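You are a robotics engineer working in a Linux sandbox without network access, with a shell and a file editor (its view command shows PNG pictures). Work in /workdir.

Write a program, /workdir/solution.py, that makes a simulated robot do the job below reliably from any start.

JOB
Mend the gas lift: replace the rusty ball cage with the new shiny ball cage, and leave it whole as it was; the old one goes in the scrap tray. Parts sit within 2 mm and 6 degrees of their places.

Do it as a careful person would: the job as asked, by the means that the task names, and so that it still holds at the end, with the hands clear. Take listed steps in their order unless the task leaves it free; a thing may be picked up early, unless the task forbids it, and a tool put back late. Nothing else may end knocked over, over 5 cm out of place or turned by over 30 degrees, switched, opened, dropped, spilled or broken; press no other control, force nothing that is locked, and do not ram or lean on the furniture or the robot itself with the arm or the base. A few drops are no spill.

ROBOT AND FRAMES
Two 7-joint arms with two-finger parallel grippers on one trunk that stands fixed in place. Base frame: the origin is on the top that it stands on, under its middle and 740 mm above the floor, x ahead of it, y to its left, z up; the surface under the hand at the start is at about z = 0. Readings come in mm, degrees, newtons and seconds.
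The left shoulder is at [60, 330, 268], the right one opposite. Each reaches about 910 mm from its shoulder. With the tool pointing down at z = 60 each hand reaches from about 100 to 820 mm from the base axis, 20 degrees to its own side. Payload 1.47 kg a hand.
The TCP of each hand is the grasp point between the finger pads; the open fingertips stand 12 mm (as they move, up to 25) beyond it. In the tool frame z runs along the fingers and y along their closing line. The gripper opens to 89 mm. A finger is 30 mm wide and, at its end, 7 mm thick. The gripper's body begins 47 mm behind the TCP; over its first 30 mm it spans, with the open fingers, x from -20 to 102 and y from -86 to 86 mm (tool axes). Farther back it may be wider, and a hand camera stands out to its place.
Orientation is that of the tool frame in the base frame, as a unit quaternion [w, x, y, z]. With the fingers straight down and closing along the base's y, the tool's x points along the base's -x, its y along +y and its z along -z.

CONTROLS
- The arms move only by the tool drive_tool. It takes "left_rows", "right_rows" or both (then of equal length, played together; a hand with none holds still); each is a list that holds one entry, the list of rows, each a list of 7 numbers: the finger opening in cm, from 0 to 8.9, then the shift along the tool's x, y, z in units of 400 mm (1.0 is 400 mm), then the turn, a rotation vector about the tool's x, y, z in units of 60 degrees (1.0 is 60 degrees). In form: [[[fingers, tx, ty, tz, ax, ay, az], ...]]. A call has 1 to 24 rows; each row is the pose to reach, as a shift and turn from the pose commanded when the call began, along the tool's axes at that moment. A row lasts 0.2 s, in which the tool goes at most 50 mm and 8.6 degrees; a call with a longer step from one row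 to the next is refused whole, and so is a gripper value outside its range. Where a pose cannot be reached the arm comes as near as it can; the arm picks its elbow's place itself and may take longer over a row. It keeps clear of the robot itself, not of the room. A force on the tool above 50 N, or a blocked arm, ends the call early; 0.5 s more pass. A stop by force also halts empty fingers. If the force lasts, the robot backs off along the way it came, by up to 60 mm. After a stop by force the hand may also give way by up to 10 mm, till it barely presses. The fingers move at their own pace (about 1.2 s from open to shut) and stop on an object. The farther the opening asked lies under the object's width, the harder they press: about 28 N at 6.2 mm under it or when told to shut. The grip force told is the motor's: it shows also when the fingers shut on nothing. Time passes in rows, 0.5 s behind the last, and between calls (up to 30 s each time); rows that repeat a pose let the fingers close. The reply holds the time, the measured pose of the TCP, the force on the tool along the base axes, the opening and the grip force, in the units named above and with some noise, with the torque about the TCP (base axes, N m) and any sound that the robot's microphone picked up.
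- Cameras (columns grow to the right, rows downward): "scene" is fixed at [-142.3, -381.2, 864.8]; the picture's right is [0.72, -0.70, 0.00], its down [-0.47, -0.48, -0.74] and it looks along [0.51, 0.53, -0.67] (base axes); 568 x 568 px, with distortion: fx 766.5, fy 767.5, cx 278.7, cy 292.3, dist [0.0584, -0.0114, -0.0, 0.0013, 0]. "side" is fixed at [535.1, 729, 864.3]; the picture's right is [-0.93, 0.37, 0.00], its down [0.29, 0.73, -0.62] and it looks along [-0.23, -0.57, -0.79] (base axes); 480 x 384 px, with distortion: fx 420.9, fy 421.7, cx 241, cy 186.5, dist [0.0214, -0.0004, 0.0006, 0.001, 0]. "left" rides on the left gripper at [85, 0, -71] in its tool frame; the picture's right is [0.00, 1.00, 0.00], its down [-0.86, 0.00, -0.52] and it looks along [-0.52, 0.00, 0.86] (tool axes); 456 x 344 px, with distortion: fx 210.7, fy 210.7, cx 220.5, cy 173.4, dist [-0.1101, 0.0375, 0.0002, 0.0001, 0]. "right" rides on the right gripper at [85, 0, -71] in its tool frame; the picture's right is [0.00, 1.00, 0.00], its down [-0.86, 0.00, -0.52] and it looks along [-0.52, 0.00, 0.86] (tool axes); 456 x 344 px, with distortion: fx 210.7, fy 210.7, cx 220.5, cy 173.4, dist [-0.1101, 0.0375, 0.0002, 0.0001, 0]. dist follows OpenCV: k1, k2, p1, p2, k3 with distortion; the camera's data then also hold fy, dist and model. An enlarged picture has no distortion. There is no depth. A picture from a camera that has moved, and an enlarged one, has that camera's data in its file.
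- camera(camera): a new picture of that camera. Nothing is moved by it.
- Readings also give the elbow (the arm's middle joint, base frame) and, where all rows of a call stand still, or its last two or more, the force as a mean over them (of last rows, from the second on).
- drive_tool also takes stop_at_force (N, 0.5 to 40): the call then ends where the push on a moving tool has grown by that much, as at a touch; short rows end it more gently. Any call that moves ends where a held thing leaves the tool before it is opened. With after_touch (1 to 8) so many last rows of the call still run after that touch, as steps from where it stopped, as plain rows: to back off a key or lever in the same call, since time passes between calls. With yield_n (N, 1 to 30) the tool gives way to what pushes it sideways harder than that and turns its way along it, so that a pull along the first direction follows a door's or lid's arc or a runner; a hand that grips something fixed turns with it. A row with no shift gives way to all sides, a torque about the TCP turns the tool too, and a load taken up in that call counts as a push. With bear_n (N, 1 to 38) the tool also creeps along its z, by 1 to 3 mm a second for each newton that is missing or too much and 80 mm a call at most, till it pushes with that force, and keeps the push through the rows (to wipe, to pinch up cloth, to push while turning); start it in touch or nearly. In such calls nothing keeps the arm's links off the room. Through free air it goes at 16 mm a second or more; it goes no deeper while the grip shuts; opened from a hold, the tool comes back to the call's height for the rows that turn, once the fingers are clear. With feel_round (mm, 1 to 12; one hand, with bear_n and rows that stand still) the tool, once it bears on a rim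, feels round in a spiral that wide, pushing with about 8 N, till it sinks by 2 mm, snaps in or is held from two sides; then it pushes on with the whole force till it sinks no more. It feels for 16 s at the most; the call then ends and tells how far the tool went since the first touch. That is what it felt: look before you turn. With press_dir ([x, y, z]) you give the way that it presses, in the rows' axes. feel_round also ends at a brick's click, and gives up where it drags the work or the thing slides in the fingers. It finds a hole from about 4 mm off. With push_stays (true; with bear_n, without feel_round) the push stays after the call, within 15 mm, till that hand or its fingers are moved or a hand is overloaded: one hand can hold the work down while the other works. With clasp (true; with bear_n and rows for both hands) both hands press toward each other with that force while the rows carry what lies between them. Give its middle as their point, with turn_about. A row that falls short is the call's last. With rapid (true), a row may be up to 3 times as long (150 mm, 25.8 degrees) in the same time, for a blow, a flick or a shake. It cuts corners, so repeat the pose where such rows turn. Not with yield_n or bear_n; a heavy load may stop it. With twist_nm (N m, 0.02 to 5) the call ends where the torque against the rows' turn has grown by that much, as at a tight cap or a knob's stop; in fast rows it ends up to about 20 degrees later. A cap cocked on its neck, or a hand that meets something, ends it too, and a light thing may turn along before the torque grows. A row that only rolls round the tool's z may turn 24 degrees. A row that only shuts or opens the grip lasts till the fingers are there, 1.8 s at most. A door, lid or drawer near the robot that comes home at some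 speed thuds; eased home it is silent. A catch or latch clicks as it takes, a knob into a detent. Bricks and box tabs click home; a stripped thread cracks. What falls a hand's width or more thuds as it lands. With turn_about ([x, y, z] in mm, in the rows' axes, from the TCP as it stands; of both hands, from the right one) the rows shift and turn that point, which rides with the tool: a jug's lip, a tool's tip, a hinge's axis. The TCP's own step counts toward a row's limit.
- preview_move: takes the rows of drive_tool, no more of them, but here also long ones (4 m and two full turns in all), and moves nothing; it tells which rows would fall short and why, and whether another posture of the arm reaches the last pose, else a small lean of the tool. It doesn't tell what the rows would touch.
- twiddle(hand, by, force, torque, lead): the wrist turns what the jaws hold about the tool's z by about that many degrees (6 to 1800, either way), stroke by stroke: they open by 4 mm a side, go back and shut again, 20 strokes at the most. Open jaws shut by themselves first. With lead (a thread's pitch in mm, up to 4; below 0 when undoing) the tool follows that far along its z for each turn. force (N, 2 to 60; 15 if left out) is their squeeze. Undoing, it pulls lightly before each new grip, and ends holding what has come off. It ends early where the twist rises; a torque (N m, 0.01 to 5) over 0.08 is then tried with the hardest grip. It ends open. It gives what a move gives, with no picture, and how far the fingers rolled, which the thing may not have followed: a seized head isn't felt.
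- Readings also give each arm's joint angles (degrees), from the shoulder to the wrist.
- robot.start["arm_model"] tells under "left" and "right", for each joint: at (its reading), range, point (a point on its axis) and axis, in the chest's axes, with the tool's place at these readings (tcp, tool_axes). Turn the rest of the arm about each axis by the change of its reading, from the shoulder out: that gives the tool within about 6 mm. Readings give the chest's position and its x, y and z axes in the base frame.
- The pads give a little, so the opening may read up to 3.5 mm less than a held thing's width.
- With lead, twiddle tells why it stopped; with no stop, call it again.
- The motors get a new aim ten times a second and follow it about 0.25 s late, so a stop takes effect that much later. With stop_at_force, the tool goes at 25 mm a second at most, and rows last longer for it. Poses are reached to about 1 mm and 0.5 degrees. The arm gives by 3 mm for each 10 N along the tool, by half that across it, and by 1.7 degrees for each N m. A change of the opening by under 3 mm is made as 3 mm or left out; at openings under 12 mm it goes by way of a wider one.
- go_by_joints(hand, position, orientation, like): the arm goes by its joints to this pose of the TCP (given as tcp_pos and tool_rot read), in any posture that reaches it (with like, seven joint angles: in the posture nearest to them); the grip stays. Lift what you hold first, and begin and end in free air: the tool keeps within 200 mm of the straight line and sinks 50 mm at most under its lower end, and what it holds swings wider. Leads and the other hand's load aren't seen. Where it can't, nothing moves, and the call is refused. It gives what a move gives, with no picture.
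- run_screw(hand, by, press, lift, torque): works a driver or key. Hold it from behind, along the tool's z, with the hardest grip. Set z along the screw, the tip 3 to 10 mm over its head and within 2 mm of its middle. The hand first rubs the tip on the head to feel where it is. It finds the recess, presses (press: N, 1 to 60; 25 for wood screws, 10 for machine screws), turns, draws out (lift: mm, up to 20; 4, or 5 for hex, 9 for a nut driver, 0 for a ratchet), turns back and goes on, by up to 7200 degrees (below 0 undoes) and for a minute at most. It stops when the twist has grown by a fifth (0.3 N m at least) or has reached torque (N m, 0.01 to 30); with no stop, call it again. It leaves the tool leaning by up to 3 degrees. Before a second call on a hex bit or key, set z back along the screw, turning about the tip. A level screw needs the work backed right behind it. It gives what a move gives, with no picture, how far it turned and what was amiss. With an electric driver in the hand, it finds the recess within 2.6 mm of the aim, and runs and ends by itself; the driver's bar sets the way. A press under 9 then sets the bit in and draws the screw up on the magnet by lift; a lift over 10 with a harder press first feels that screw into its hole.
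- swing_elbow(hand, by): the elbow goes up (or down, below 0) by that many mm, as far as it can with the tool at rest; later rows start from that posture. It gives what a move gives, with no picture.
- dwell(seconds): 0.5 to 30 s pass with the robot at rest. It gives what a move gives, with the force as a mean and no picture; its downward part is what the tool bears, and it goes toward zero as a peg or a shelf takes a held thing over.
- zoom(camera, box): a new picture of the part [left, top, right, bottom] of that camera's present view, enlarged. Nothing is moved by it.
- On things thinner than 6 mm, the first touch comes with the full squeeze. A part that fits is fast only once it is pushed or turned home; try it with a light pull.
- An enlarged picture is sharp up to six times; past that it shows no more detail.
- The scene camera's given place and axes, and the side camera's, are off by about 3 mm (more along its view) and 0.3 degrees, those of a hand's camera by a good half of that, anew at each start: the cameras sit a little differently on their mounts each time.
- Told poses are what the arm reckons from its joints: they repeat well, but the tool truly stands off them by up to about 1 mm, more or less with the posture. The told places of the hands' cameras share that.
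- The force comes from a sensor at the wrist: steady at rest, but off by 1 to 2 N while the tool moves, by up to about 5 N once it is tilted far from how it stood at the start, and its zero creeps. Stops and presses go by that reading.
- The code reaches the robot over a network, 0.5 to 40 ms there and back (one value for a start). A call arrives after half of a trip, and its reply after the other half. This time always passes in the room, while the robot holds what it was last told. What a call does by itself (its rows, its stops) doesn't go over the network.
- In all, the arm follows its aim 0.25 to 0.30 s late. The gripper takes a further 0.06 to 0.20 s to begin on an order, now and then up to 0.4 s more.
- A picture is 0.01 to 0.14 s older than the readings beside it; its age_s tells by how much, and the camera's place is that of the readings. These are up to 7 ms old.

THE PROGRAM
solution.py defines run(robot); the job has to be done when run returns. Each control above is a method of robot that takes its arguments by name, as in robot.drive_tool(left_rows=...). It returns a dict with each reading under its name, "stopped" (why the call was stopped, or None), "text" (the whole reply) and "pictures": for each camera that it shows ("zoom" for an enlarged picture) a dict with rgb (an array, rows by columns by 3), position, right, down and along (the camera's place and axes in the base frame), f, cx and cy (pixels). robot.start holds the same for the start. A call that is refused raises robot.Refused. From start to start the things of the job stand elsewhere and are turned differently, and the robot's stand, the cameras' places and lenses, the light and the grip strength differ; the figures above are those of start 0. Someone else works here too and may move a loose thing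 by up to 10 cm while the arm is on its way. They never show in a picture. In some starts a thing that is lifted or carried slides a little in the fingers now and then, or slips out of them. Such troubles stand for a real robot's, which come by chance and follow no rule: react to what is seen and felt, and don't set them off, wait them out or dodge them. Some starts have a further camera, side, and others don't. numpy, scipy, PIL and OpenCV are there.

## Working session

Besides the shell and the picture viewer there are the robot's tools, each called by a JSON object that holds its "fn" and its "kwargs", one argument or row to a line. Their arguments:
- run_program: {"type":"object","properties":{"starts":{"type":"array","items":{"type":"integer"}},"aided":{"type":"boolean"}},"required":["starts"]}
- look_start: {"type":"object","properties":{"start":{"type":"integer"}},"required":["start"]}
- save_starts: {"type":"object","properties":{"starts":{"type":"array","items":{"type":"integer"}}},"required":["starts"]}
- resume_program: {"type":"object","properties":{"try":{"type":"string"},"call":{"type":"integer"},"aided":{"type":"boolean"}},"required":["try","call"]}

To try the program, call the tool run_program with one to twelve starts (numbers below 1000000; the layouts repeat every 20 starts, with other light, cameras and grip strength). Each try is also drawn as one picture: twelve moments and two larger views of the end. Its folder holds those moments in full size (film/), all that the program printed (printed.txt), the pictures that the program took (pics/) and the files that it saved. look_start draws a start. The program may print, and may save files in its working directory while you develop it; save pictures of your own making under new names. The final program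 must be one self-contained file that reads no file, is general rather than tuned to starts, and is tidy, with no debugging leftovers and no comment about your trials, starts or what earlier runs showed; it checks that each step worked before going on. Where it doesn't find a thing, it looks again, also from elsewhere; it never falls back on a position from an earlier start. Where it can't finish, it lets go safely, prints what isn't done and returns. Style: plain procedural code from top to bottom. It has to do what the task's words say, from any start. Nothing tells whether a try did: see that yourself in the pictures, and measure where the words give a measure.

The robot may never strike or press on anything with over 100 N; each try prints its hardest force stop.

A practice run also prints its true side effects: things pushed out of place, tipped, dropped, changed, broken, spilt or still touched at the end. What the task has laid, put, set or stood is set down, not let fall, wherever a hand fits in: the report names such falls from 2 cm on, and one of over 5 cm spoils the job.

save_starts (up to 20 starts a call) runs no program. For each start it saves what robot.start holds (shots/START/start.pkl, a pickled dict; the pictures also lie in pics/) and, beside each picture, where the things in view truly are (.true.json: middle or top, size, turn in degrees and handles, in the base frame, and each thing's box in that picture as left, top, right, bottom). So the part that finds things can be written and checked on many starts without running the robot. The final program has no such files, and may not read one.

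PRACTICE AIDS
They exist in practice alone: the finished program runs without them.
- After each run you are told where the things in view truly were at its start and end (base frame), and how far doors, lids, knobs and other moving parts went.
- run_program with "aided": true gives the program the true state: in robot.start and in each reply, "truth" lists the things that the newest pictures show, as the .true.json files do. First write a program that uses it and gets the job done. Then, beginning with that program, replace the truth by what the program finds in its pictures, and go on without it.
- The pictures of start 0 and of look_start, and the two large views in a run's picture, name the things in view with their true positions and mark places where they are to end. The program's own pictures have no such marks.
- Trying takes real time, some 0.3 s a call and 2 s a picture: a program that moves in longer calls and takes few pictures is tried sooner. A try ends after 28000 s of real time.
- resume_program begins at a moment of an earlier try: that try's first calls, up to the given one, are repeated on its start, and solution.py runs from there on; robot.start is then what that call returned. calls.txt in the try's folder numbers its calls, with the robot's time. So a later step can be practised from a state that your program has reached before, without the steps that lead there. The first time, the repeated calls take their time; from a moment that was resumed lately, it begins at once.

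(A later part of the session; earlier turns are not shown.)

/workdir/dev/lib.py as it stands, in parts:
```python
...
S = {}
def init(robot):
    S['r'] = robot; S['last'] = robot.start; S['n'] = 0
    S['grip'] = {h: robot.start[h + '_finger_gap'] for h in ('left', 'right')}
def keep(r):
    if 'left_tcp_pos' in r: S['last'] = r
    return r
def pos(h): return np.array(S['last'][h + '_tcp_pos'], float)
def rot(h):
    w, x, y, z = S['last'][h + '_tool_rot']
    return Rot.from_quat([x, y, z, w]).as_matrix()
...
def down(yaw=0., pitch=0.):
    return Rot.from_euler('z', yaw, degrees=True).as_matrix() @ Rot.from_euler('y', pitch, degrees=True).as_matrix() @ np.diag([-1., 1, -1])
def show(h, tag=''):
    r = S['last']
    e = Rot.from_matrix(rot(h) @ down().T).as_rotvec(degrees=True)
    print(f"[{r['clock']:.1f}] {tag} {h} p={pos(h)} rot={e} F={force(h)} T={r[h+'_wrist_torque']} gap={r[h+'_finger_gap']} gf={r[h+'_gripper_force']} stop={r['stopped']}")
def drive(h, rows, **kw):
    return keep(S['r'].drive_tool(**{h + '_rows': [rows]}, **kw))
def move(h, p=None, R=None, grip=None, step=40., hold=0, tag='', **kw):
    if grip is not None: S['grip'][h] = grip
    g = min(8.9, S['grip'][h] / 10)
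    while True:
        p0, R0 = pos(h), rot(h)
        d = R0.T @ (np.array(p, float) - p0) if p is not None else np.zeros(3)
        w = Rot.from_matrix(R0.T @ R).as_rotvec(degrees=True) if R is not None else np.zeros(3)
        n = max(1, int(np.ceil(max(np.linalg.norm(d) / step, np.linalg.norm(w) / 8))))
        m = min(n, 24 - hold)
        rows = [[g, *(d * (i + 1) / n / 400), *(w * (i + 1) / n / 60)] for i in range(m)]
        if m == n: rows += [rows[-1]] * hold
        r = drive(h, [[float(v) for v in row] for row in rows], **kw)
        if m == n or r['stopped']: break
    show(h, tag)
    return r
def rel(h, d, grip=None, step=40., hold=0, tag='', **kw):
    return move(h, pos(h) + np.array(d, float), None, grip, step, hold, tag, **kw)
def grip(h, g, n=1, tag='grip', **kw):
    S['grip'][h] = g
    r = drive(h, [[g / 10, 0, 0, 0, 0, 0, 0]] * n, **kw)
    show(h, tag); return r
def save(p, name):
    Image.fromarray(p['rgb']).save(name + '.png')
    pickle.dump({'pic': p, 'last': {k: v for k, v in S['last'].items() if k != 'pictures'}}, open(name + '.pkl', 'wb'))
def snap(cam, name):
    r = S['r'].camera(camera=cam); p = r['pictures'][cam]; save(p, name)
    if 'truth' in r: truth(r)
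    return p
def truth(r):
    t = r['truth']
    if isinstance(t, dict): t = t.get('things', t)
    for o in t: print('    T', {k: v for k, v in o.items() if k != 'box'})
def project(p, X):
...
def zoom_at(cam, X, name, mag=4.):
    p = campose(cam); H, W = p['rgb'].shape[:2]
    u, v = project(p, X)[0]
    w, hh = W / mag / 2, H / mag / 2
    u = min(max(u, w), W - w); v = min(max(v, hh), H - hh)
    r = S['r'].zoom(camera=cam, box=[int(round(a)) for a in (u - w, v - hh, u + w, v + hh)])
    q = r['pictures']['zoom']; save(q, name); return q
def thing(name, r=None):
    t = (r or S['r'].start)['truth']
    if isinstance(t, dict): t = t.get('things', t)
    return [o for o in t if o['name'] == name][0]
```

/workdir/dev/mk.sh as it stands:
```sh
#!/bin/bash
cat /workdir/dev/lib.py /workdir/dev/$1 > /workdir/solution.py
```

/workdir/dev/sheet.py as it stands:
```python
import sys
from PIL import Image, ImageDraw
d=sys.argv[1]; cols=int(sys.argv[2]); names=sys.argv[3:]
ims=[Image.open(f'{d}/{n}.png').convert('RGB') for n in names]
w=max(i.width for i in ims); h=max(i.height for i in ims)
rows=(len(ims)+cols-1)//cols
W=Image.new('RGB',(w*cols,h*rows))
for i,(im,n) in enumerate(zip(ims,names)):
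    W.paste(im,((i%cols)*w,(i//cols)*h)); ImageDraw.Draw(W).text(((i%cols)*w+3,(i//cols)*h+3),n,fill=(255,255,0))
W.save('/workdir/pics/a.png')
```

View /workdir/pics/a.png

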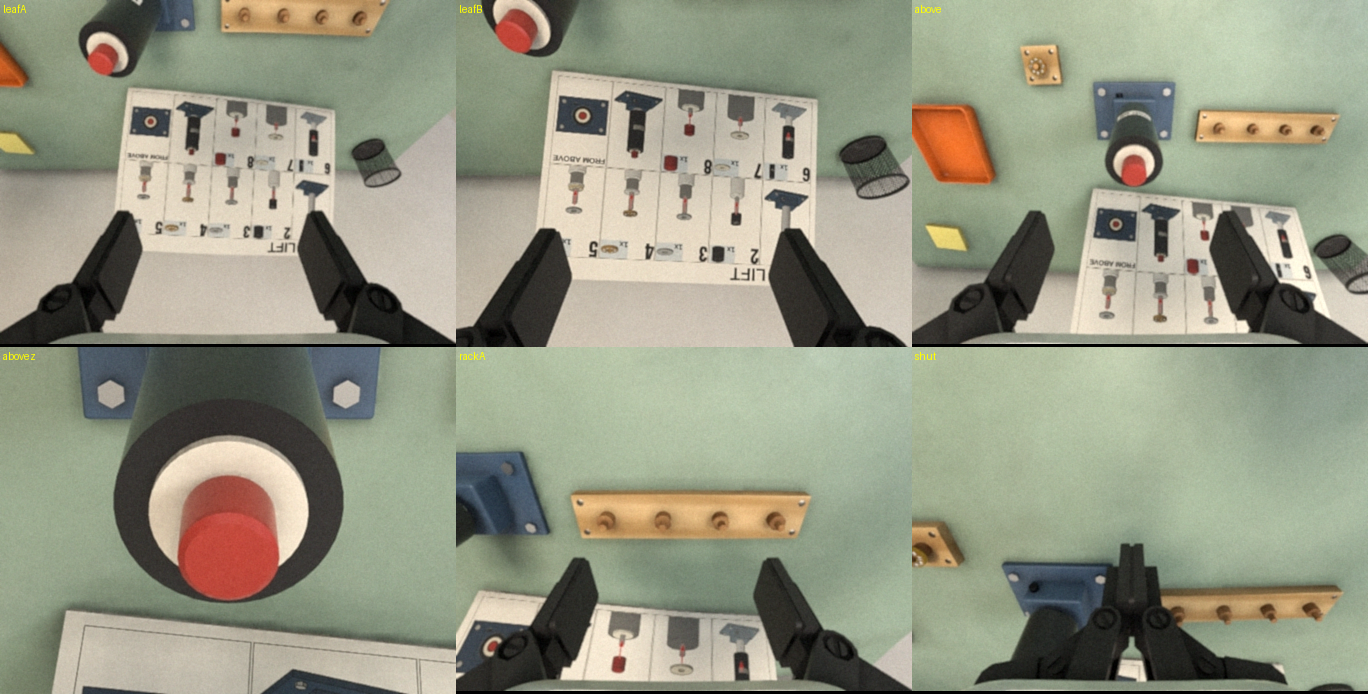

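```bash
cd /workdir/dev; python3 - <<'EOF'
s=open('lib.py').read()
s=s.replace("""    S['grip'] = {h""","""    S['cmd'] = {h: [pos(h), rot(h)] for h in ('left', 'right')}
    S['grip'] = {h""")
old=s[s.index("def move(h"):s.index("def grip(h")]
new='''def move(h, p=None, R=None, grip=None, step=40., hold=0, tag='', **kw):
    if grip is not None: S['grip'][h] = grip
    g = min(8.9, S['grip'][h] / 10)
    while True:
        p0, R0 = S['cmd'][h]
        d = R0.T @ (np.array(p, float) - p0) if p is not None else np.zeros(3)
        w = Rot.from_matrix(R0.T @ R).as_rotvec(degrees=True) if R is not None else np.zeros(3)
        n = max(1, int(np.ceil(max(np.linalg.norm(d) / step, np.linalg.norm(w) / 8))))
        m = min(n, 24 - hold)
        rows = [[g, *(d * (i + 1) / n / 400), *(w * (i + 1) / n / 60)] for i in range(m)]
        if m == n: rows += [rows[-1]] * hold
        r = drive(h, [[float(v) for v in row] for row in rows], **kw)
        f = m / n
        if r['stopped'] and np.linalg.norm(d) > 0:
            f = float((pos(h) - p0) @ (R0 @ d) / (d @ d))
        S['cmd'][h] = [p0 + R0 @ d * f, R0 @ Rot.from_rotvec(w * f, degrees=True).as_matrix()]
        if 'bear_n' in kw or 'yield_n' in kw: S['cmd'][h][0] = pos(h)
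        if m == n or r['stopped']: break
    show(h, tag)
    return r
def rel(h, d, grip=None, step=40., hold=0, tag='', **kw):
    return move(h, S['cmd'][h][0] + np.array(d, float), None, grip, step, hold, tag, **kw)
def tip(g): return float(np.interp(g, [0, 10, 20, 24, 34, 44, 50, 60, 70, 89], [24.5, 25.1, 25.2, 25.3, 24.9, 24.0, 23.1, 21.2, 18.9, 12.6]))
def extra():
    t = S['last']['text']; print('      >>', t[t.index('chest axes'):].split('\\n', 1)[-1].strip() if '\\n' in t[t.index('chest axes'):] else '')
'''
s=s.replace(old,new)
s=s.replace("stop={r['stopped']}\")","stop={(r['stopped'] or '')[:60]}\")\n    for l in r['text'].split('\\n'):\n        if not l.startswith(('left', 'right', 'chest', 'clock', 'stopped in')) and l.strip(): print('      >>', l[:300])")
s=s.replace("print('    T', {k: v for k, v in o.items() if k != 'box'})","\n        if 'centre' in o and o['name'] not in ('leaflet', 'scrap tray'): print('    T', o['name'], o['centre'], o['size'], o['yaw'], o['tilt'], o['foot_top_z'])")
open('lib.py','w').write(s)
EOF
cat > e2.py <<'EOF'
def run(robot):
    init(robot)
    L = np.array(thing('lift tube')['centre'][:2])
    h = 'left'
    move(h, [*L, 240], down(), grip=30, tag='above')
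    move(h, [*L, 176 + 25.3], down(), step=10, hold=2, tag='at cap')
    zoom_at(h, [*L, 180], 'capopen', 3)
    grip(h, 0)
    zoom_at(h, [*L, 180], 'capshut', 3)
    for i in range(10):
        rel(h, [0, 0, 2], hold=2, tag='pull')
    rel(h, [0, 0, 20], tag='up')
    zoom_at(h, [*L, 190], 'capoff', 3)
    zoom_at('scene', [*L, 190], 'capoffS', 6)
    snap('scene', 'capoffS0')
    T = L + [-110, 80]
    move(h, [*T, 245], down()); move(h, [*T, 35], down())
    move(h, [*T, 20], down(), step=3, stop_at_force=3, tag='set cap')
    grip(h, 30)
    move(h, [*T, 245], down())
    move(h, [*L, 240], down(), grip=46, tag='above')
    zoom_at(h, [*L, 180], 'washer', 4)
    move(h, [*L, 205], down(), step=10)
    move(h, [*L, 170.6 + 24.9], down(), step=3, hold=2, stop_at_force=3, tag='at washer')
    zoom_at(h, [*L, 175], 'washopen', 3)
    grip(h, 0)
    zoom_at(h, [*L, 175], 'washshut', 3)
    rel(h, [0, 0, 10], step=3, tag='up')
    zoom_at(h, [*L, 180], 'washup', 3)
    rel(h, [0, 0, 25], step=10, tag='up')
    zoom_at(h, [*L, 190], 'washup2', 3)
    zoom_at('scene', [*L, 190], 'washupS', 6)
    snap('scene', 'washS0')
    T = L + [-110, 140]
    move(h, [*T, 245], down()); move(h, [*T, 35], down())
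    move(h, [*T, 20], down(), step=3, stop_at_force=3, tag='set washer')
    grip(h, 46)
    move(h, [*T, 245], down())
    move(h, [*L, 240], down(), grip=64, tag='above')
    zoom_at(h, [*L, 180], 'tube', 4)
    move(h, [*L, 160], down(), step=10, hold=2, stop_at_force=5, tag='at tube')
    snap(h, 'tubeopen')
    grip(h, 0)
    snap(h, 'tubeshut')
    for i in range(3):
        rel(h, [0, 0, 3], hold=2, tag='pull')
    rel(h, [0, 0, 60], step=10, hold=2, tag='up')
    rel(h, [0, 0, 60], step=10, hold=2, tag='up')
    rel(h, [0, 0, 30], step=10, hold=2, tag='up')
    zoom_at('scene', [*L, 190], 'tubeupS', 4)
    snap(h, 'tubeup')
    snap('scene', 'tubeS0')
    T = L + [0, 380]
    T = L + [-110, -0]
    move(h, [T[0] - 30, T[1] + 0, 320], down()); move(h, [T[0] - 30, T[1], 130], down())
    move(h, [T[0] - 30, T[1], 100], down(), step=3, stop_at_force=3, tag='set tube')
    grip(h, 64)
    move(h, [T[0] - 30, T[1], 245], down())
    move(h, [*L, 240], down(), grip=60, tag='above')
    zoom_at(h, [*L, 175], 'rod', 4)
    zoom_at('scene', [*L, 160], 'rodS', 6)
    zoom_at('scene', [*L, 100], 'rodS2', 4)
    snap('scene', 'endS0'); snap(h, 'endH')
EOF
./mk.sh e2.py
```

```text
(no output)
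```

{"fn": "run_program", "kwargs": {
  "starts": [0],
  "aided": true
}}

```text
start 0: the program ran to its end; ended at 66 s after 68 calls; force stops 3, the hardest at 67 N; side effects: none; picture: runs/004_start0/film.png
truly, at the start (base frame, mm): shiny ball cage middle [305.0, 20.0, 25.0], turned -90.0 degrees; lift tube middle [375.0, 150.0, 107.0], turned -90.0 degrees; end washer middle [375.0, 150.0, 171.0], turned -90.0 degrees; retaining cap middle [375.0, 150.0, 183.0], turned -90.0 degrees; scrap tray top [425.0, -164.0, 4.0], turned -92.0 degrees; scrap tray middle [425.0, -164.0, 13.0], turned -92.0 degrees; leaflet middle [638.0, 270.0, 133.0], turned -97.0 degrees
truly, at the end (base frame, mm): rubber buffer middle [375.0, 150.0, 145.0], turned -93.0 degrees; bearing race middle [375.0, 150.0, 156.0], turned -93.0 degrees; shiny ball cage middle [305.0, 20.0, 25.0], turned -90.0 degrees; bearing race middle [375.0, 150.0, 165.0], turned -94.0 degrees; lift tube middle [243.0, 139.0, 63.0], turned -89.0 degrees; end washer middle [243.0, 140.0, 127.0], turned -94.0 degrees; retaining cap middle [266.0, 229.0, 9.0], turned -90.0 degrees; rusty ball cage middle [375.0, 150.0, 160.0], turned -94.0 degrees; scrap tray top [425.0, -164.0, 4.0], turned -92.0 degrees; leaflet middle [638.0, 270.0, 133.0], turned -97.0 degrees; scrap tray middle [425.0, -164.0, 13.0], turned -92.0 degrees
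20.0, 18.0] -90.0 0 [0.0, 18.0]
    T rusty ball cage [375.0, 150.0, 160.0] [24.0, 24.0, 6.0] -94.0 0 [157.0, 163.0]
[58.3]  left p=[225.8 159.3 309. ] rot=[-3.67 -4.47 -0.11] F=[ 0.4  0.  -3. ] T=[0.01, 0.06, 0.0] gap=50.0 gf=24.1 stop=
      >> stops so far: 3, the hardest at 67 N
[59.8]  left p=[240.5 146.8 121.4] rot=[-3.78 -4.47 -0.23] F=[ 0.7  0.2 -1.4] T=[0.05, 0.03, 0.0] gap=50.0 gf=24.0 stop=
      >> stops so far: 3, the hardest at 67 N
[60.8] set tube left p=[240.7 146.9 121.3] rot=[-3.78 -4.47 -0.23] F=[ 0.3 -0.1 -3. ] T=[0.01, 0.05, 0.0] gap=50.0 gf=24.9 stop=stopped in row 2 (left hand): the force on the tool changed 
      >> stops so far: 3, the hardest at 67 N
[61.9] grip left p=[240.8 146.7 121.4] rot=[-3.78 -4.47 -0.23] F=[ 0.3 -0.5  0.3] T=[-0.04, 0.02, 0.0] gap=63.6 gf=0.5 stop=
      >> stops so far: 3, the hardest at 67 N
[63.2]  left p=[230.5 154.7 244.2] rot=[-3.78 -4.47 -0.23] F=[ 0.3  0.  -0.6] T=[-0.02, 0.06, -0.01] gap=63.6 gf=0.1 stop=
      >> stops so far: 3, the hardest at 67 N
[65.3] above left p=[370.1 154.  250.1] rot=[-3.78 -4.47 -0.23] F=[ 0.3  0.2 -0.1] T=[-0.04, 0.05, 0.0] gap=59.6 gf=0.0 stop=
      >> stops so far: 3, the hardest at 67 N
    T rubber buffer [375.0, 150.0, 145.0] [21.0, 21.0, 20.0] -93.0 0 [135.0, 155.0]
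    T bearing race [375.0, 150.0, 156.0] [26.0, 26.0, 2.0] -93.0 0 [155.0, 157.0]
    T shiny ball cage [305.0, 20.0, 25.0] [24.0, 24.0, 6.0] -90.0 0 [22.0, 28.0]
    T bearing race [375.0, 150.0, 165.0] [26.0, 26.0, 2.0] -94.0 0 [163.0, 166.0]
    T lift tube [243.0, 139.0, 63.0] [50.0, 50.0, 125.0] -89.0 0 [0.0, 125.0]
    T end washer [243.0, 140.0, 127.0] [34.0, 34.0, 3.0] -94.0 0 [125.0, 128.0]
    T retaining cap [266.0, 229.0, 9.0] [20.0, 20.0, 18.0] -90.0 0 [0.0, 18.0]
    T rusty ball cage [375.0, 150.0, 160.0] [24.0, 24.0, 6.0] -94.0 0 [157.0, 163.0]
    T rubber buffer [375.0, 150.0, 145.0] [21.0, 21.0, 20.0] -93.0 0 [135.0, 155.0]
    T bearing race [375.0, 150.0, 156.0] [26.0, 26.0, 2.0] -93.0 0 [155.0, 157.0]
    T shiny ball cage [305.0, 20.0, 25.0] [24.0, 24.0, 6.0] -90.0 0 [22.0, 28.0]
    T bearing race [375.0, 150.0, 165.0] [26.0, 26.0, 2.0] -94.0 0 [163.0, 166.0]
    T lift tube [243.0, 139.0, 63.0] [50.0, 50.0, 125.0] -89.0 0 [0.0, 125.0]
    T end washer [243.0, 140.0, 127.0] [34.0, 34.0, 3.0] -94.0 0 [125.0, 128.0]
    T retaining cap [266.0, 229.0, 9.0] [20.0, 20.0, 18.0] -90.0 0 [0.0, 18.0]
    T rusty ball cage [375.0, 150.0, 160.0] [24.0, 24.0, 6.0] -94.0 0 [157.0, 163.0]
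```

```bash
cd /workdir; grep -v '^    T' runs/004_start0/printed.txt | grep -v 'stops so far' | cut -c1-200 | head -90; python3 dev/sheet.py runs/004_start0 4 capopen capshut capoff washer washopen washshut washup washup2 tube tubeshut rod endH
```

```text
[1.6] above left p=[375.7 150.  240.2] rot=[0.   0.11 0.11] F=[0.  0.  0.3] T=[-0.01, -0.01, 0.0] gap=30.3 gf=0.0 stop=
[3.3] at cap left p=[374.9 150.2 201.3] rot=[0. 0. 0.] F=[-0.1 -0.1 -0.2] T=[0.0, 0.0, 0.01] gap=30.3 gf=0.0 stop=
[4.5] grip left p=[374.9 150.4 201.4] rot=[0.   0.   0.11] F=[0.  1.1 0.3] T=[0.0, 0.01, 0.01] gap=20.0 gf=27.8 stop=
[5.8] pull left p=[374.9 150.4 201.4] rot=[ 0.   -0.11  0.11] F=[ 1.4 -0.7 -5.7] T=[-0.02, -0.02, 0.02] gap=20.0 gf=28.1 stop=
[6.9] pull left p=[374.9 150.4 201.4] rot=[ 0.   -0.11  0.11] F=[  3.2  -2.  -10.4] T=[-0.06, -0.06, 0.02] gap=20.0 gf=28.0 stop=
[8.0] pull left p=[375.2 150.  207.8] rot=[0. 0. 0.] F=[-1.3  1.4 -0.3] T=[0.02, 0.05, 0.0] gap=20.0 gf=27.7 stop=
      >> heard: pop
[9.1] pull left p=[375.3 150.2 209.8] rot=[0. 0. 0.] F=[-0.4  0.5  0.3] T=[0.0, 0.02, 0.01] gap=20.0 gf=28.4 stop=
[10.3] pull left p=[375.3 150.2 211.7] rot=[0. 0. 0.] F=[-0.1  0.2  0. ] T=[-0.01, 0.02, -0.01] gap=20.0 gf=27.5 stop=
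[11.4] pull left p=[375.1 150.  213.9] rot=[ 0.   -0.11  0.  ] F=[ 0.1  0.1 -0.3] T=[-0.02, 0.02, 0.0] gap=20.0 gf=27.9 stop=
[12.5] pull left p=[375.2 150.1 215.8] rot=[0. 0. 0.] F=[ 0.2 -0.1 -0.2] T=[0.0, 0.03, 0.0] gap=20.0 gf=28.1 stop=
[13.7] pull left p=[375.2 150.1 217.7] rot=[0. 0. 0.] F=[ 0.1  0.  -0.3] T=[0.0, 0.01, -0.01] gap=20.0 gf=27.9 stop=
[14.8] pull left p=[375.2 150.3 219.9] rot=[0. 0. 0.] F=[ 0.   0.2 -0.2] T=[-0.04, 0.0, -0.01] gap=20.0 gf=27.5 stop=
[15.9] pull left p=[374.9 150.2 221.8] rot=[0. 0. 0.] F=[ 0.3  0.  -0.2] T=[-0.02, 0.05, 0.0] gap=20.0 gf=27.8 stop=
[16.7] up left p=[374.7 150.1 241.6] rot=[0. 0. 0.] F=[ 0.1  0.  -0.4] T=[0.0, 0.01, 0.0] gap=20.0 gf=28.2 stop=
[18.4]  left p=[264.7 230.  244.8] rot=[ 0.   -0.11  0.  ] F=[ 0.1 -0.1  0. ] T=[0.0, 0.01, 0.0] gap=20.0 gf=28.1 stop=
[20.1]  left p=[264.2 230.   35. ] rot=[-0.11  0.    0.  ] F=[ 0.   0.1 -0.1] T=[-0.03, 0.02, 0.0] gap=20.0 gf=27.9 stop=
[21.7] set cap left p=[265.5 229.1  27.5] rot=[-0.11 -0.11  0.  ] F=[ 0.1 -0.2  0.1] T=[0.02, 0.0, -0.01] gap=20.0 gf=28.0 stop=stopped in row 5 (left hand): the force on the tool changed 
[22.8] grip left p=[265.4 229.3  27.4] rot=[-0.11  0.    0.  ] F=[0.2 0.  0. ] T=[-0.02, 0.03, 0.0] gap=30.0 gf=0.0 stop=
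[24.5]  left p=[264.7 230.3 244.9] rot=[-0.11 -0.23  0.  ] F=[ 0.1  0.  -0.1] T=[0.0, 0.02, 0.0] gap=30.0 gf=0.2 stop=
[25.9] above left p=[375.8 150.3 240. ] rot=[0.11 0.11 0.  ] F=[ 0.1  0.1 -0.3] T=[-0.03, 0.02, 0.01] gap=45.9 gf=0.1 stop=
[27.3]  left p=[374.6 150.  204.8] rot=[ 0.   -0.11  0.  ] F=[-0.3  0.   0. ] T=[0.0, -0.03, 0.0] gap=45.9 gf=0.0 stop=
[29.0] at washer left p=[374.9 150.  195.7] rot=[-0.11 -0.23  0.  ] F=[0.1 0.1 0.1] T=[-0.02, 0.02, 0.01] gap=45.9 gf=0.0 stop=
[30.8] grip left p=[375.6 150.5 197.6] rot=[ 0.   -0.23  0.11] F=[0.3 2.5 4.6] T=[0.07, 0.05, 0.0] gap=8.1 gf=27.7 stop=
[32.3] up left p=[375.5 150.5 197.6] rot=[ 0.   -0.23  0.11] F=[ 10.3  -4.1 -17.3] T=[-0.13, -0.13, 0.01] gap=8.1 gf=28.3 stop=
[33.4] up left p=[375.3 150.5 197.9] rot=[ 0.11 -0.57  0.11] F=[ 1.7 -1.  -0.6] T=[0.21, -0.02, -0.04] gap=8.1 gf=28.0 stop=stopped in row 3 (left hand): the force on the tool passed i
[34.7]  left p=[374.5 150.8 197.9] rot=[-1.15 -1.95  0.  ] F=[ 0.8 -2.1 -0.5] T=[0.07, 0.0, 0.04] gap=8.1 gf=27.9 stop=stopped in row 2 (left hand): the force on the tool passed i
[35.7]  left p=[373.8 151.6 198.1] rot=[-3.32 -4.13 -0.34] F=[ 2.2 -4.1  0.2] T=[0.28, 0.18, 0.05] gap=8.5 gf=27.8 stop=stopped in row 3 (left hand): the force on the tool passed i
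[36.7] set washer left p=[373.8 151.5 198.1] rot=[-3.09 -4.13 -0.46] F=[ 2.  -2.   0.3] T=[0.33, 0.17, 0.02] gap=8.5 gf=27.5 stop=stopped in row 2 (left hand): the force on the tool changed 
[38.0] grip left p=[374.2 152.1 197.9] rot=[-3.55 -4.36 -0.46] F=[ 0.4  0.  -0.1] T=[0.0, 0.06, 0.0] gap=45.9 gf=0.0 stop=
[39.6]  left p=[261.8 294.1 228.1] rot=[-3.67 -4.7  -0.34] F=[ 0.2  0.1 -0.1] T=[-0.02, 0.03, -0.02] gap=45.9 gf=0.1 stop=
[41.1] above left p=[372.  153.2 240.4] rot=[-3.44 -4.36 -0.34] F=[ 0.1 -0.2 -0.1] T=[0.01, 0.01, 0.02] gap=64.0 gf=0.0 stop=
[45.3] at tube left p=[377.6 148.5 161.1] rot=[-3.67 -4.58 -0.34] F=[ 0.1  0.  -0.3] T=[-0.01, 0.03, 0.0] gap=64.0 gf=0.0 stop=
[47.3] grip left p=[377.8 150.1 160.9] rot=[-2.98 -4.36 -0.23] F=[-0.5  3.1  1.2] T=[0.45, 0.04, 0.0] gap=51.1 gf=26.6 stop=
[48.5] pull left p=[377.2 150.9 161.3] rot=[-2.87 -4.36 -0.23] F=[ 0.9  3.4 -3.2] T=[0.41, 0.0, -0.03] gap=50.7 gf=26.4 stop=
[49.6] pull left p=[377.1 151.  163.8] rot=[-2.41 -4.24 -0.23] F=[ 2.9  3.9 -5.4] T=[0.64, 0.01, -0.02] gap=50.3 gf=26.0 stop=
[50.8] pull left p=[377.2 151.  165.9] rot=[-2.29 -4.36 -0.23] F=[ 3.5  3.4 -6.5] T=[0.71, -0.01, -0.02] gap=50.3 gf=25.9 stop=
[52.9] up left p=[372.3 154.5 227.8] rot=[-3.09 -4.36 -0.23] F=[ 0.6  2.7 -3.5] T=[0.32, 0.01, -0.01] gap=50.0 gf=24.3 stop=
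[55.0] up left p=[367.5 156.6 289.6] rot=[-3.78 -4.47 -0.23] F=[ 0.2 -0.1 -3.1] T=[0.02, 0.03, 0.01] gap=50.0 gf=24.3 stop=
[56.5] up left p=[365.5 158.6 319.7] rot=[-3.78 -4.47 -0.23] F=[ 0.3  0.  -3.3] T=[0.01, 0.05, -0.01] gap=50.0 gf=24.0 stop=
[58.3]  left p=[225.8 159.3 309. ] rot=[-3.67 -4.47 -0.11] F=[ 0.4  0.  -3. ] T=[0.01, 0.06, 0.0] gap=50.0 gf=24.1 stop=
[59.8]  left p=[240.5 146.8 121.4] rot=[-3.78 -4.47 -0.23] F=[ 0.7  0.2 -1.4] T=[0.05, 0.03, 0.0] gap=50.0 gf=24.0 stop=
[60.8] set tube left p=[240.7 146.9 121.3] rot=[-3.78 -4.47 -0.23] F=[ 0.3 -0.1 -3. ] T=[0.01, 0.05, 0.0] gap=50.0 gf=24.9 stop=stopped in row 2 (left hand): the force on the tool changed 
[61.9] grip left p=[240.8 146.7 121.4] rot=[-3.78 -4.47 -0.23] F=[ 0.3 -0.5  0.3] T=[-0.04, 0.02, 0.0] gap=63.6 gf=0.5 stop=
[63.2]  left p=[230.5 154.7 244.2] rot=[-3.78 -4.47 -0.23] F=[ 0.3  0.  -0.6] T=[-0.02, 0.06, -0.01] gap=63.6 gf=0.1 stop=
[65.3] above left p=[370.1 154.  250.1] rot=[-3.78 -4.47 -0.23] F=[ 0.3  0.2 -0.1] T=[-0.04, 0.05, 0.0] gap=59.6 gf=0.0 stop=
```

View /workdir/pics/a.png

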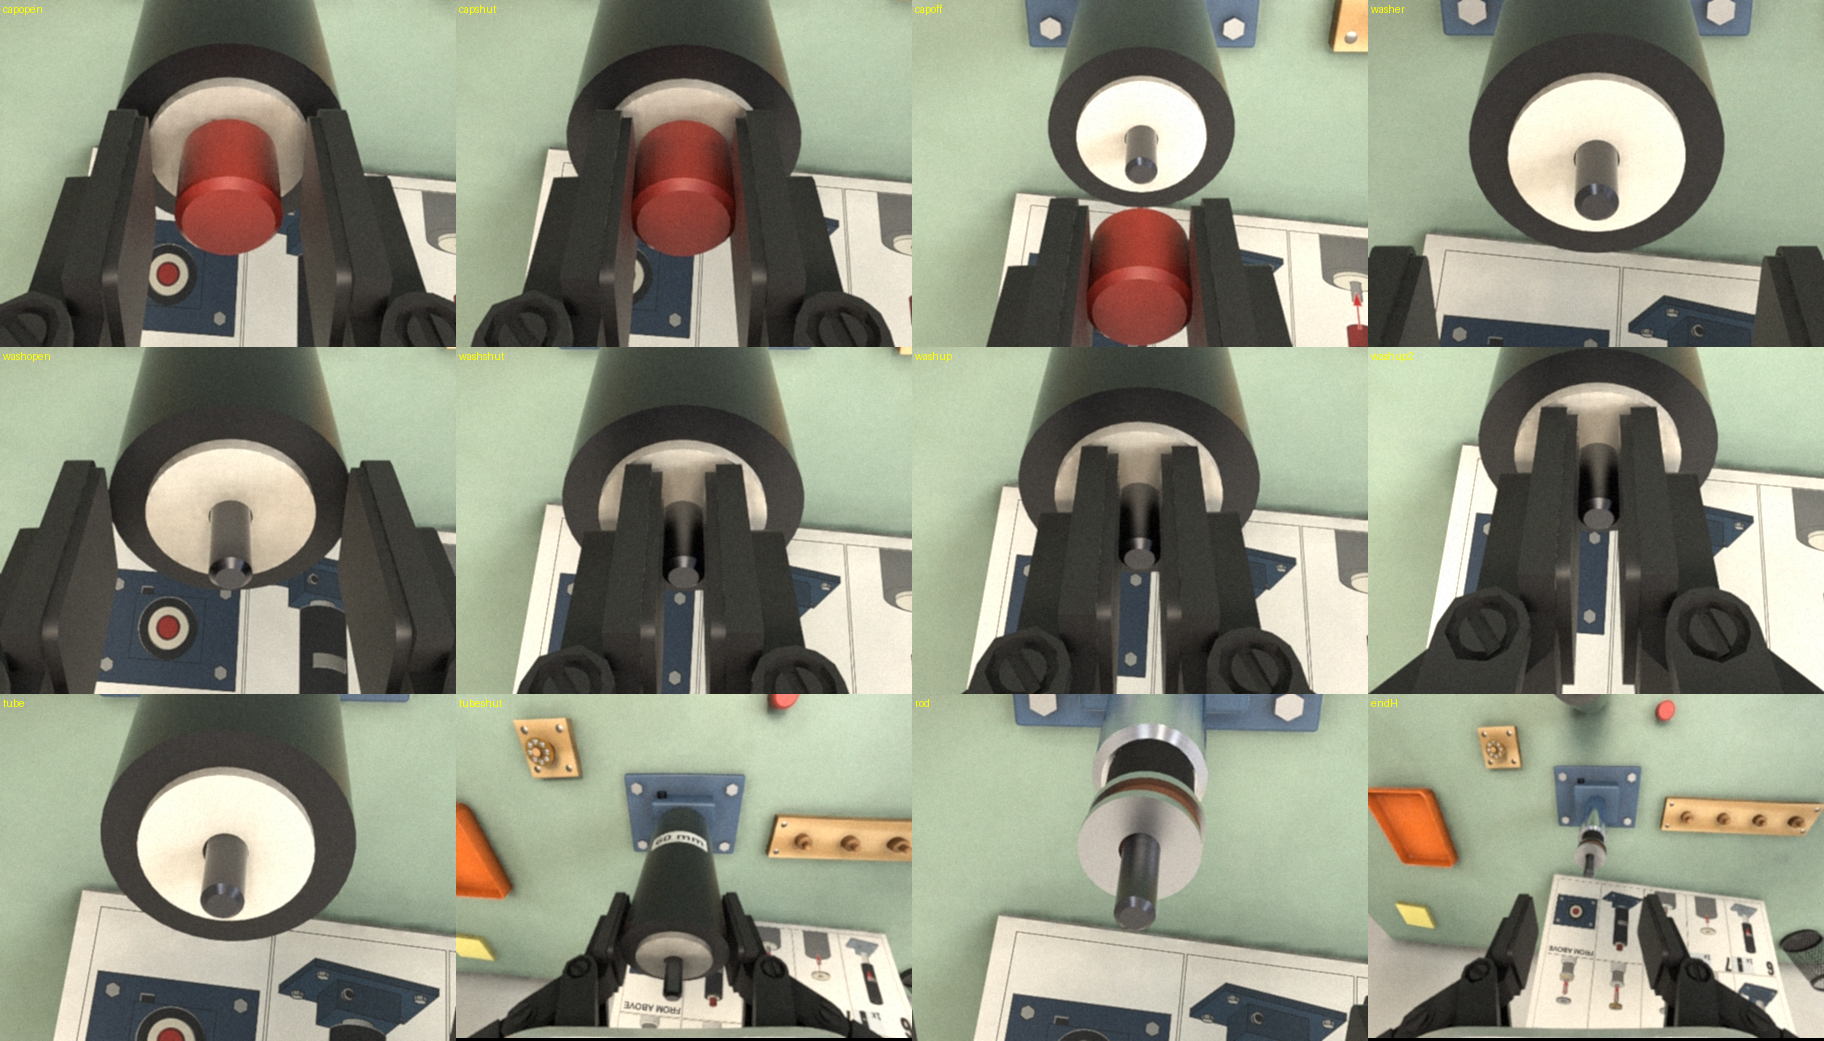

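```bash
cd /workdir/dev; cat > e3.py <<'EOF'
def run(robot):
    init(robot)
    L = np.array(thing('lift tube')['centre'][:2])
    h = 'left'
    move(h, [*L, 240], down(), grip=30, tag='above')
    zoom_at(h, pos(h) + [-15, 15, -25], 'tip', 6)
    move(h, [*L, 176 + 25.3], down(), step=10, hold=2, tag='at cap')
    grip(h, 0)
    rel(h, [0, 0, 30], step=3, tag='up')
    T = L + [-110, 80]
    move(h, [*T, 245], down()); move(h, [*T, 35], down())
    move(h, [*T, 20], down(), step=3, stop_at_force=3, tag='set cap')
    grip(h, 30)
    move(h, [*T, 245], down())
    move(h, [*L, 240], down(), grip=40, tag='above')
    move(h, [*L, 200], down(), step=10)
    move(h, [*L, 185], down(), step=1.5, stop_at_force=3, tag='touch tube')
    keep(robot.dwell(seconds=.5)); show(h)
    z0 = pos(h)[2]
    zoom_at(h, pos(h) + [-5, 15, -25], 'touch', 6)
    for press, g in [(0, 33), (0, 32), (0, 30), (0, 0), (1, 32), (1, 0), (2, 32), (2, 0), (-1., 32), (-1.5, 32)]:
        print('--- press', press, 'g', g)
        move(h, [*L, z0 + 3], grip=38, hold=3, tag='rdy')
        move(h, [*L, z0 - press + .3], step=2, hold=2, tag='down')
        r = grip(h, g)
        if r[h + '_finger_gap'] > 31:
            r = move(h, [*L, z0 + 6], step=2, hold=2, tag='lift')
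            zoom_at(h, pos(h) + [0, 0, -25], f'p{press}_{g}', 4)
            move(h, [*L, z0 + 1], step=2, hold=1, tag='back')
        grip(h, 38)
EOF
./mk.sh e3.py
```

```text
(no output)
```

{"fn": "run_program", "kwargs": {
  "starts": [0],
  "aided": true
}}

```text
start 0: the program ran to its end; ended at 113 s after 87 calls; force stops 0; side effects: none; picture: runs/005_start0/film.png
truly, at the start (base frame, mm): shiny ball cage middle [305.0, 20.0, 25.0], turned -90.0 degrees; lift tube middle [375.0, 150.0, 107.0], turned -90.0 degrees; end washer middle [375.0, 150.0, 171.0], turned -90.0 degrees; retaining cap middle [375.0, 150.0, 183.0], turned -90.0 degrees; scrap tray top [425.0, -164.0, 4.0], turned -92.0 degrees; scrap tray middle [425.0, -164.0, 13.0], turned -92.0 degrees; leaflet middle [638.0, 270.0, 133.0], turned -97.0 degrees
truly, at the end (base frame, mm): shiny ball cage middle [305.0, 19.0, 25.0], turned -89.0 degrees; lift tube middle [375.0, 150.0, 107.0], turned -90.0 degrees; end washer middle [376.0, 150.0, 171.0], turned -88.0 degrees; retaining cap middle [270.0, 35.0, 9.0], turned -177.0 degrees; scrap tray top [425.0, -164.0, 4.0], turned -92.0 degrees; leaflet middle [638.0, 270.0, 133.0], turned -97.0 degrees; scrap tray middle [425.0, -164.0, 13.0], turned -92.0 degrees
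  150.3 194.3] rot=[0.11 0.   0.34] F=[ 0.2 -0.1  0. ] T=[0.0, 0.02, 0.01] gap=34.0 gf=15.6 stop=
[88.5] grip left p=[375.  150.3 194.3] rot=[0.11 0.   0.34] F=[ 0.2 -0.1  0.1] T=[0.0, 0.02, 0.01] gap=38.1 gf=0.0 stop=
--- press 2 g 0
[89.8] rdy left p=[374.8 150.3 196.2] rot=[0.11 0.   0.34] F=[ 0.2 -0.2  0.1] T=[0.02, 0.02, 0.01] gap=38.1 gf=0.0 stop=
[91.3] down left p=[375.  150.2 193.8] rot=[0.11 0.   0.34] F=[-1.6  1.2  4.9] T=[0.0, 0.04, 0.0] gap=38.1 gf=0.0 stop=
[92.5] grip left p=[375.3 150.1 194.3] rot=[0.11 0.   0.34] F=[0.1 2.7 5.1] T=[0.06, 0.05, 0.0] gap=34.0 gf=27.4 stop=
[94.2] lift left p=[375.1 150.2 199.1] rot=[ 0.11 -0.11  0.34] F=[ 2.9  1.5 -1. ] T=[0.0, -0.03, 0.01] gap=34.0 gf=27.7 stop=
[95.6] back left p=[375.1 150.1 195. ] rot=[ 0.11 -0.11  0.34] F=[2.7 1.1 0.9] T=[0.02, -0.02, 0.0] gap=34.0 gf=28.1 stop=
[97.1] grip left p=[374.6 150.1 194.3] rot=[ 0.11 -0.11 -0.11] F=[ 0.1  0.  -0.1] T=[0.0, 0.01, 0.01] gap=37.7 gf=0.0 stop=
--- press -1.0 g 32
[98.4] rdy left p=[374.6 150.3 196.1] rot=[ 0.11 -0.11 -0.11] F=[0.1 0.  0.1] T=[-0.02, 0.03, 0.0] gap=38.1 gf=0.0 stop=
[99.5] down left p=[374.4 150.1 195.3] rot=[ 0.11 -0.11 -0.11] F=[0.1 0.1 0.2] T=[-0.01, 0.01, 0.01] gap=37.7 gf=0.0 stop=
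[100.5] grip left p=[375.  150.2 196.8] rot=[ 0.11 -0.23 -0.11] F=[-0.5  0.7  3. ] T=[0.05, 0.02, 0.01] gap=31.8 gf=0.8 stop=
[102.0] lift left p=[374.9 150.  199.1] rot=[ 0.11 -0.11 -0.23] F=[0.  0.1 0.3] T=[-0.03, 0.0, 0.01] gap=31.4 gf=0.0 stop=
[103.4] back left p=[375.2 149.8 196.8] rot=[ 0.11 -0.23 -0.11] F=[-0.7  0.3  4.1] T=[0.09, 0.03, 0.02] gap=31.8 gf=0.9 stop=
[105.0] grip left p=[375.2 149.9 196.9] rot=[ 0.23 -0.11 -0.11] F=[0.  0.2 0. ] T=[-0.03, 0.0, 0.02] gap=38.1 gf=0.0 stop=
--- press -1.5 g 32
[106.3] rdy left p=[374.6 150.4 196.8] rot=[ 0.23 -0.11 -0.11] F=[ 0.2 -0.1  0. ] T=[0.0, 0.03, 0.01] gap=38.1 gf=0.1 stop=
[107.5] down left p=[374.3 150.4 195.8] rot=[ 0.23 -0.11 -0.11] F=[0.2 0.  0.1] T=[-0.01, 0.03, 0.01] gap=38.1 gf=0.0 stop=
[108.6] grip left p=[374.6 150.4 196.9] rot=[ 0.23 -0.11 -0.11] F=[-0.7  0.6  2.8] T=[0.01, 0.04, 0.02] gap=31.8 gf=0.2 stop=
[110.1] lift left p=[374.8 150.2 199.9] rot=[ 0.23 -0.11 -0.23] F=[-0.2  0.   0.1] T=[-0.02, -0.02, 0.0] gap=31.8 gf=0.1 stop=
[111.5] back left p=[375.  150.1 196.5] rot=[ 0.23 -0.11 -0.11] F=[-1.7  0.8  4.2] T=[0.1, 0.04, 0.04] gap=31.8 gf=0.5 stop=
[112.9] grip left p=[375.  150.1 196.6] rot=[ 0.34 -0.11 -0.11] F=[0.2 0.1 0. ] T=[-0.02, 0.04, 0.01] gap=38.1 gf=0.2 stop=
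```

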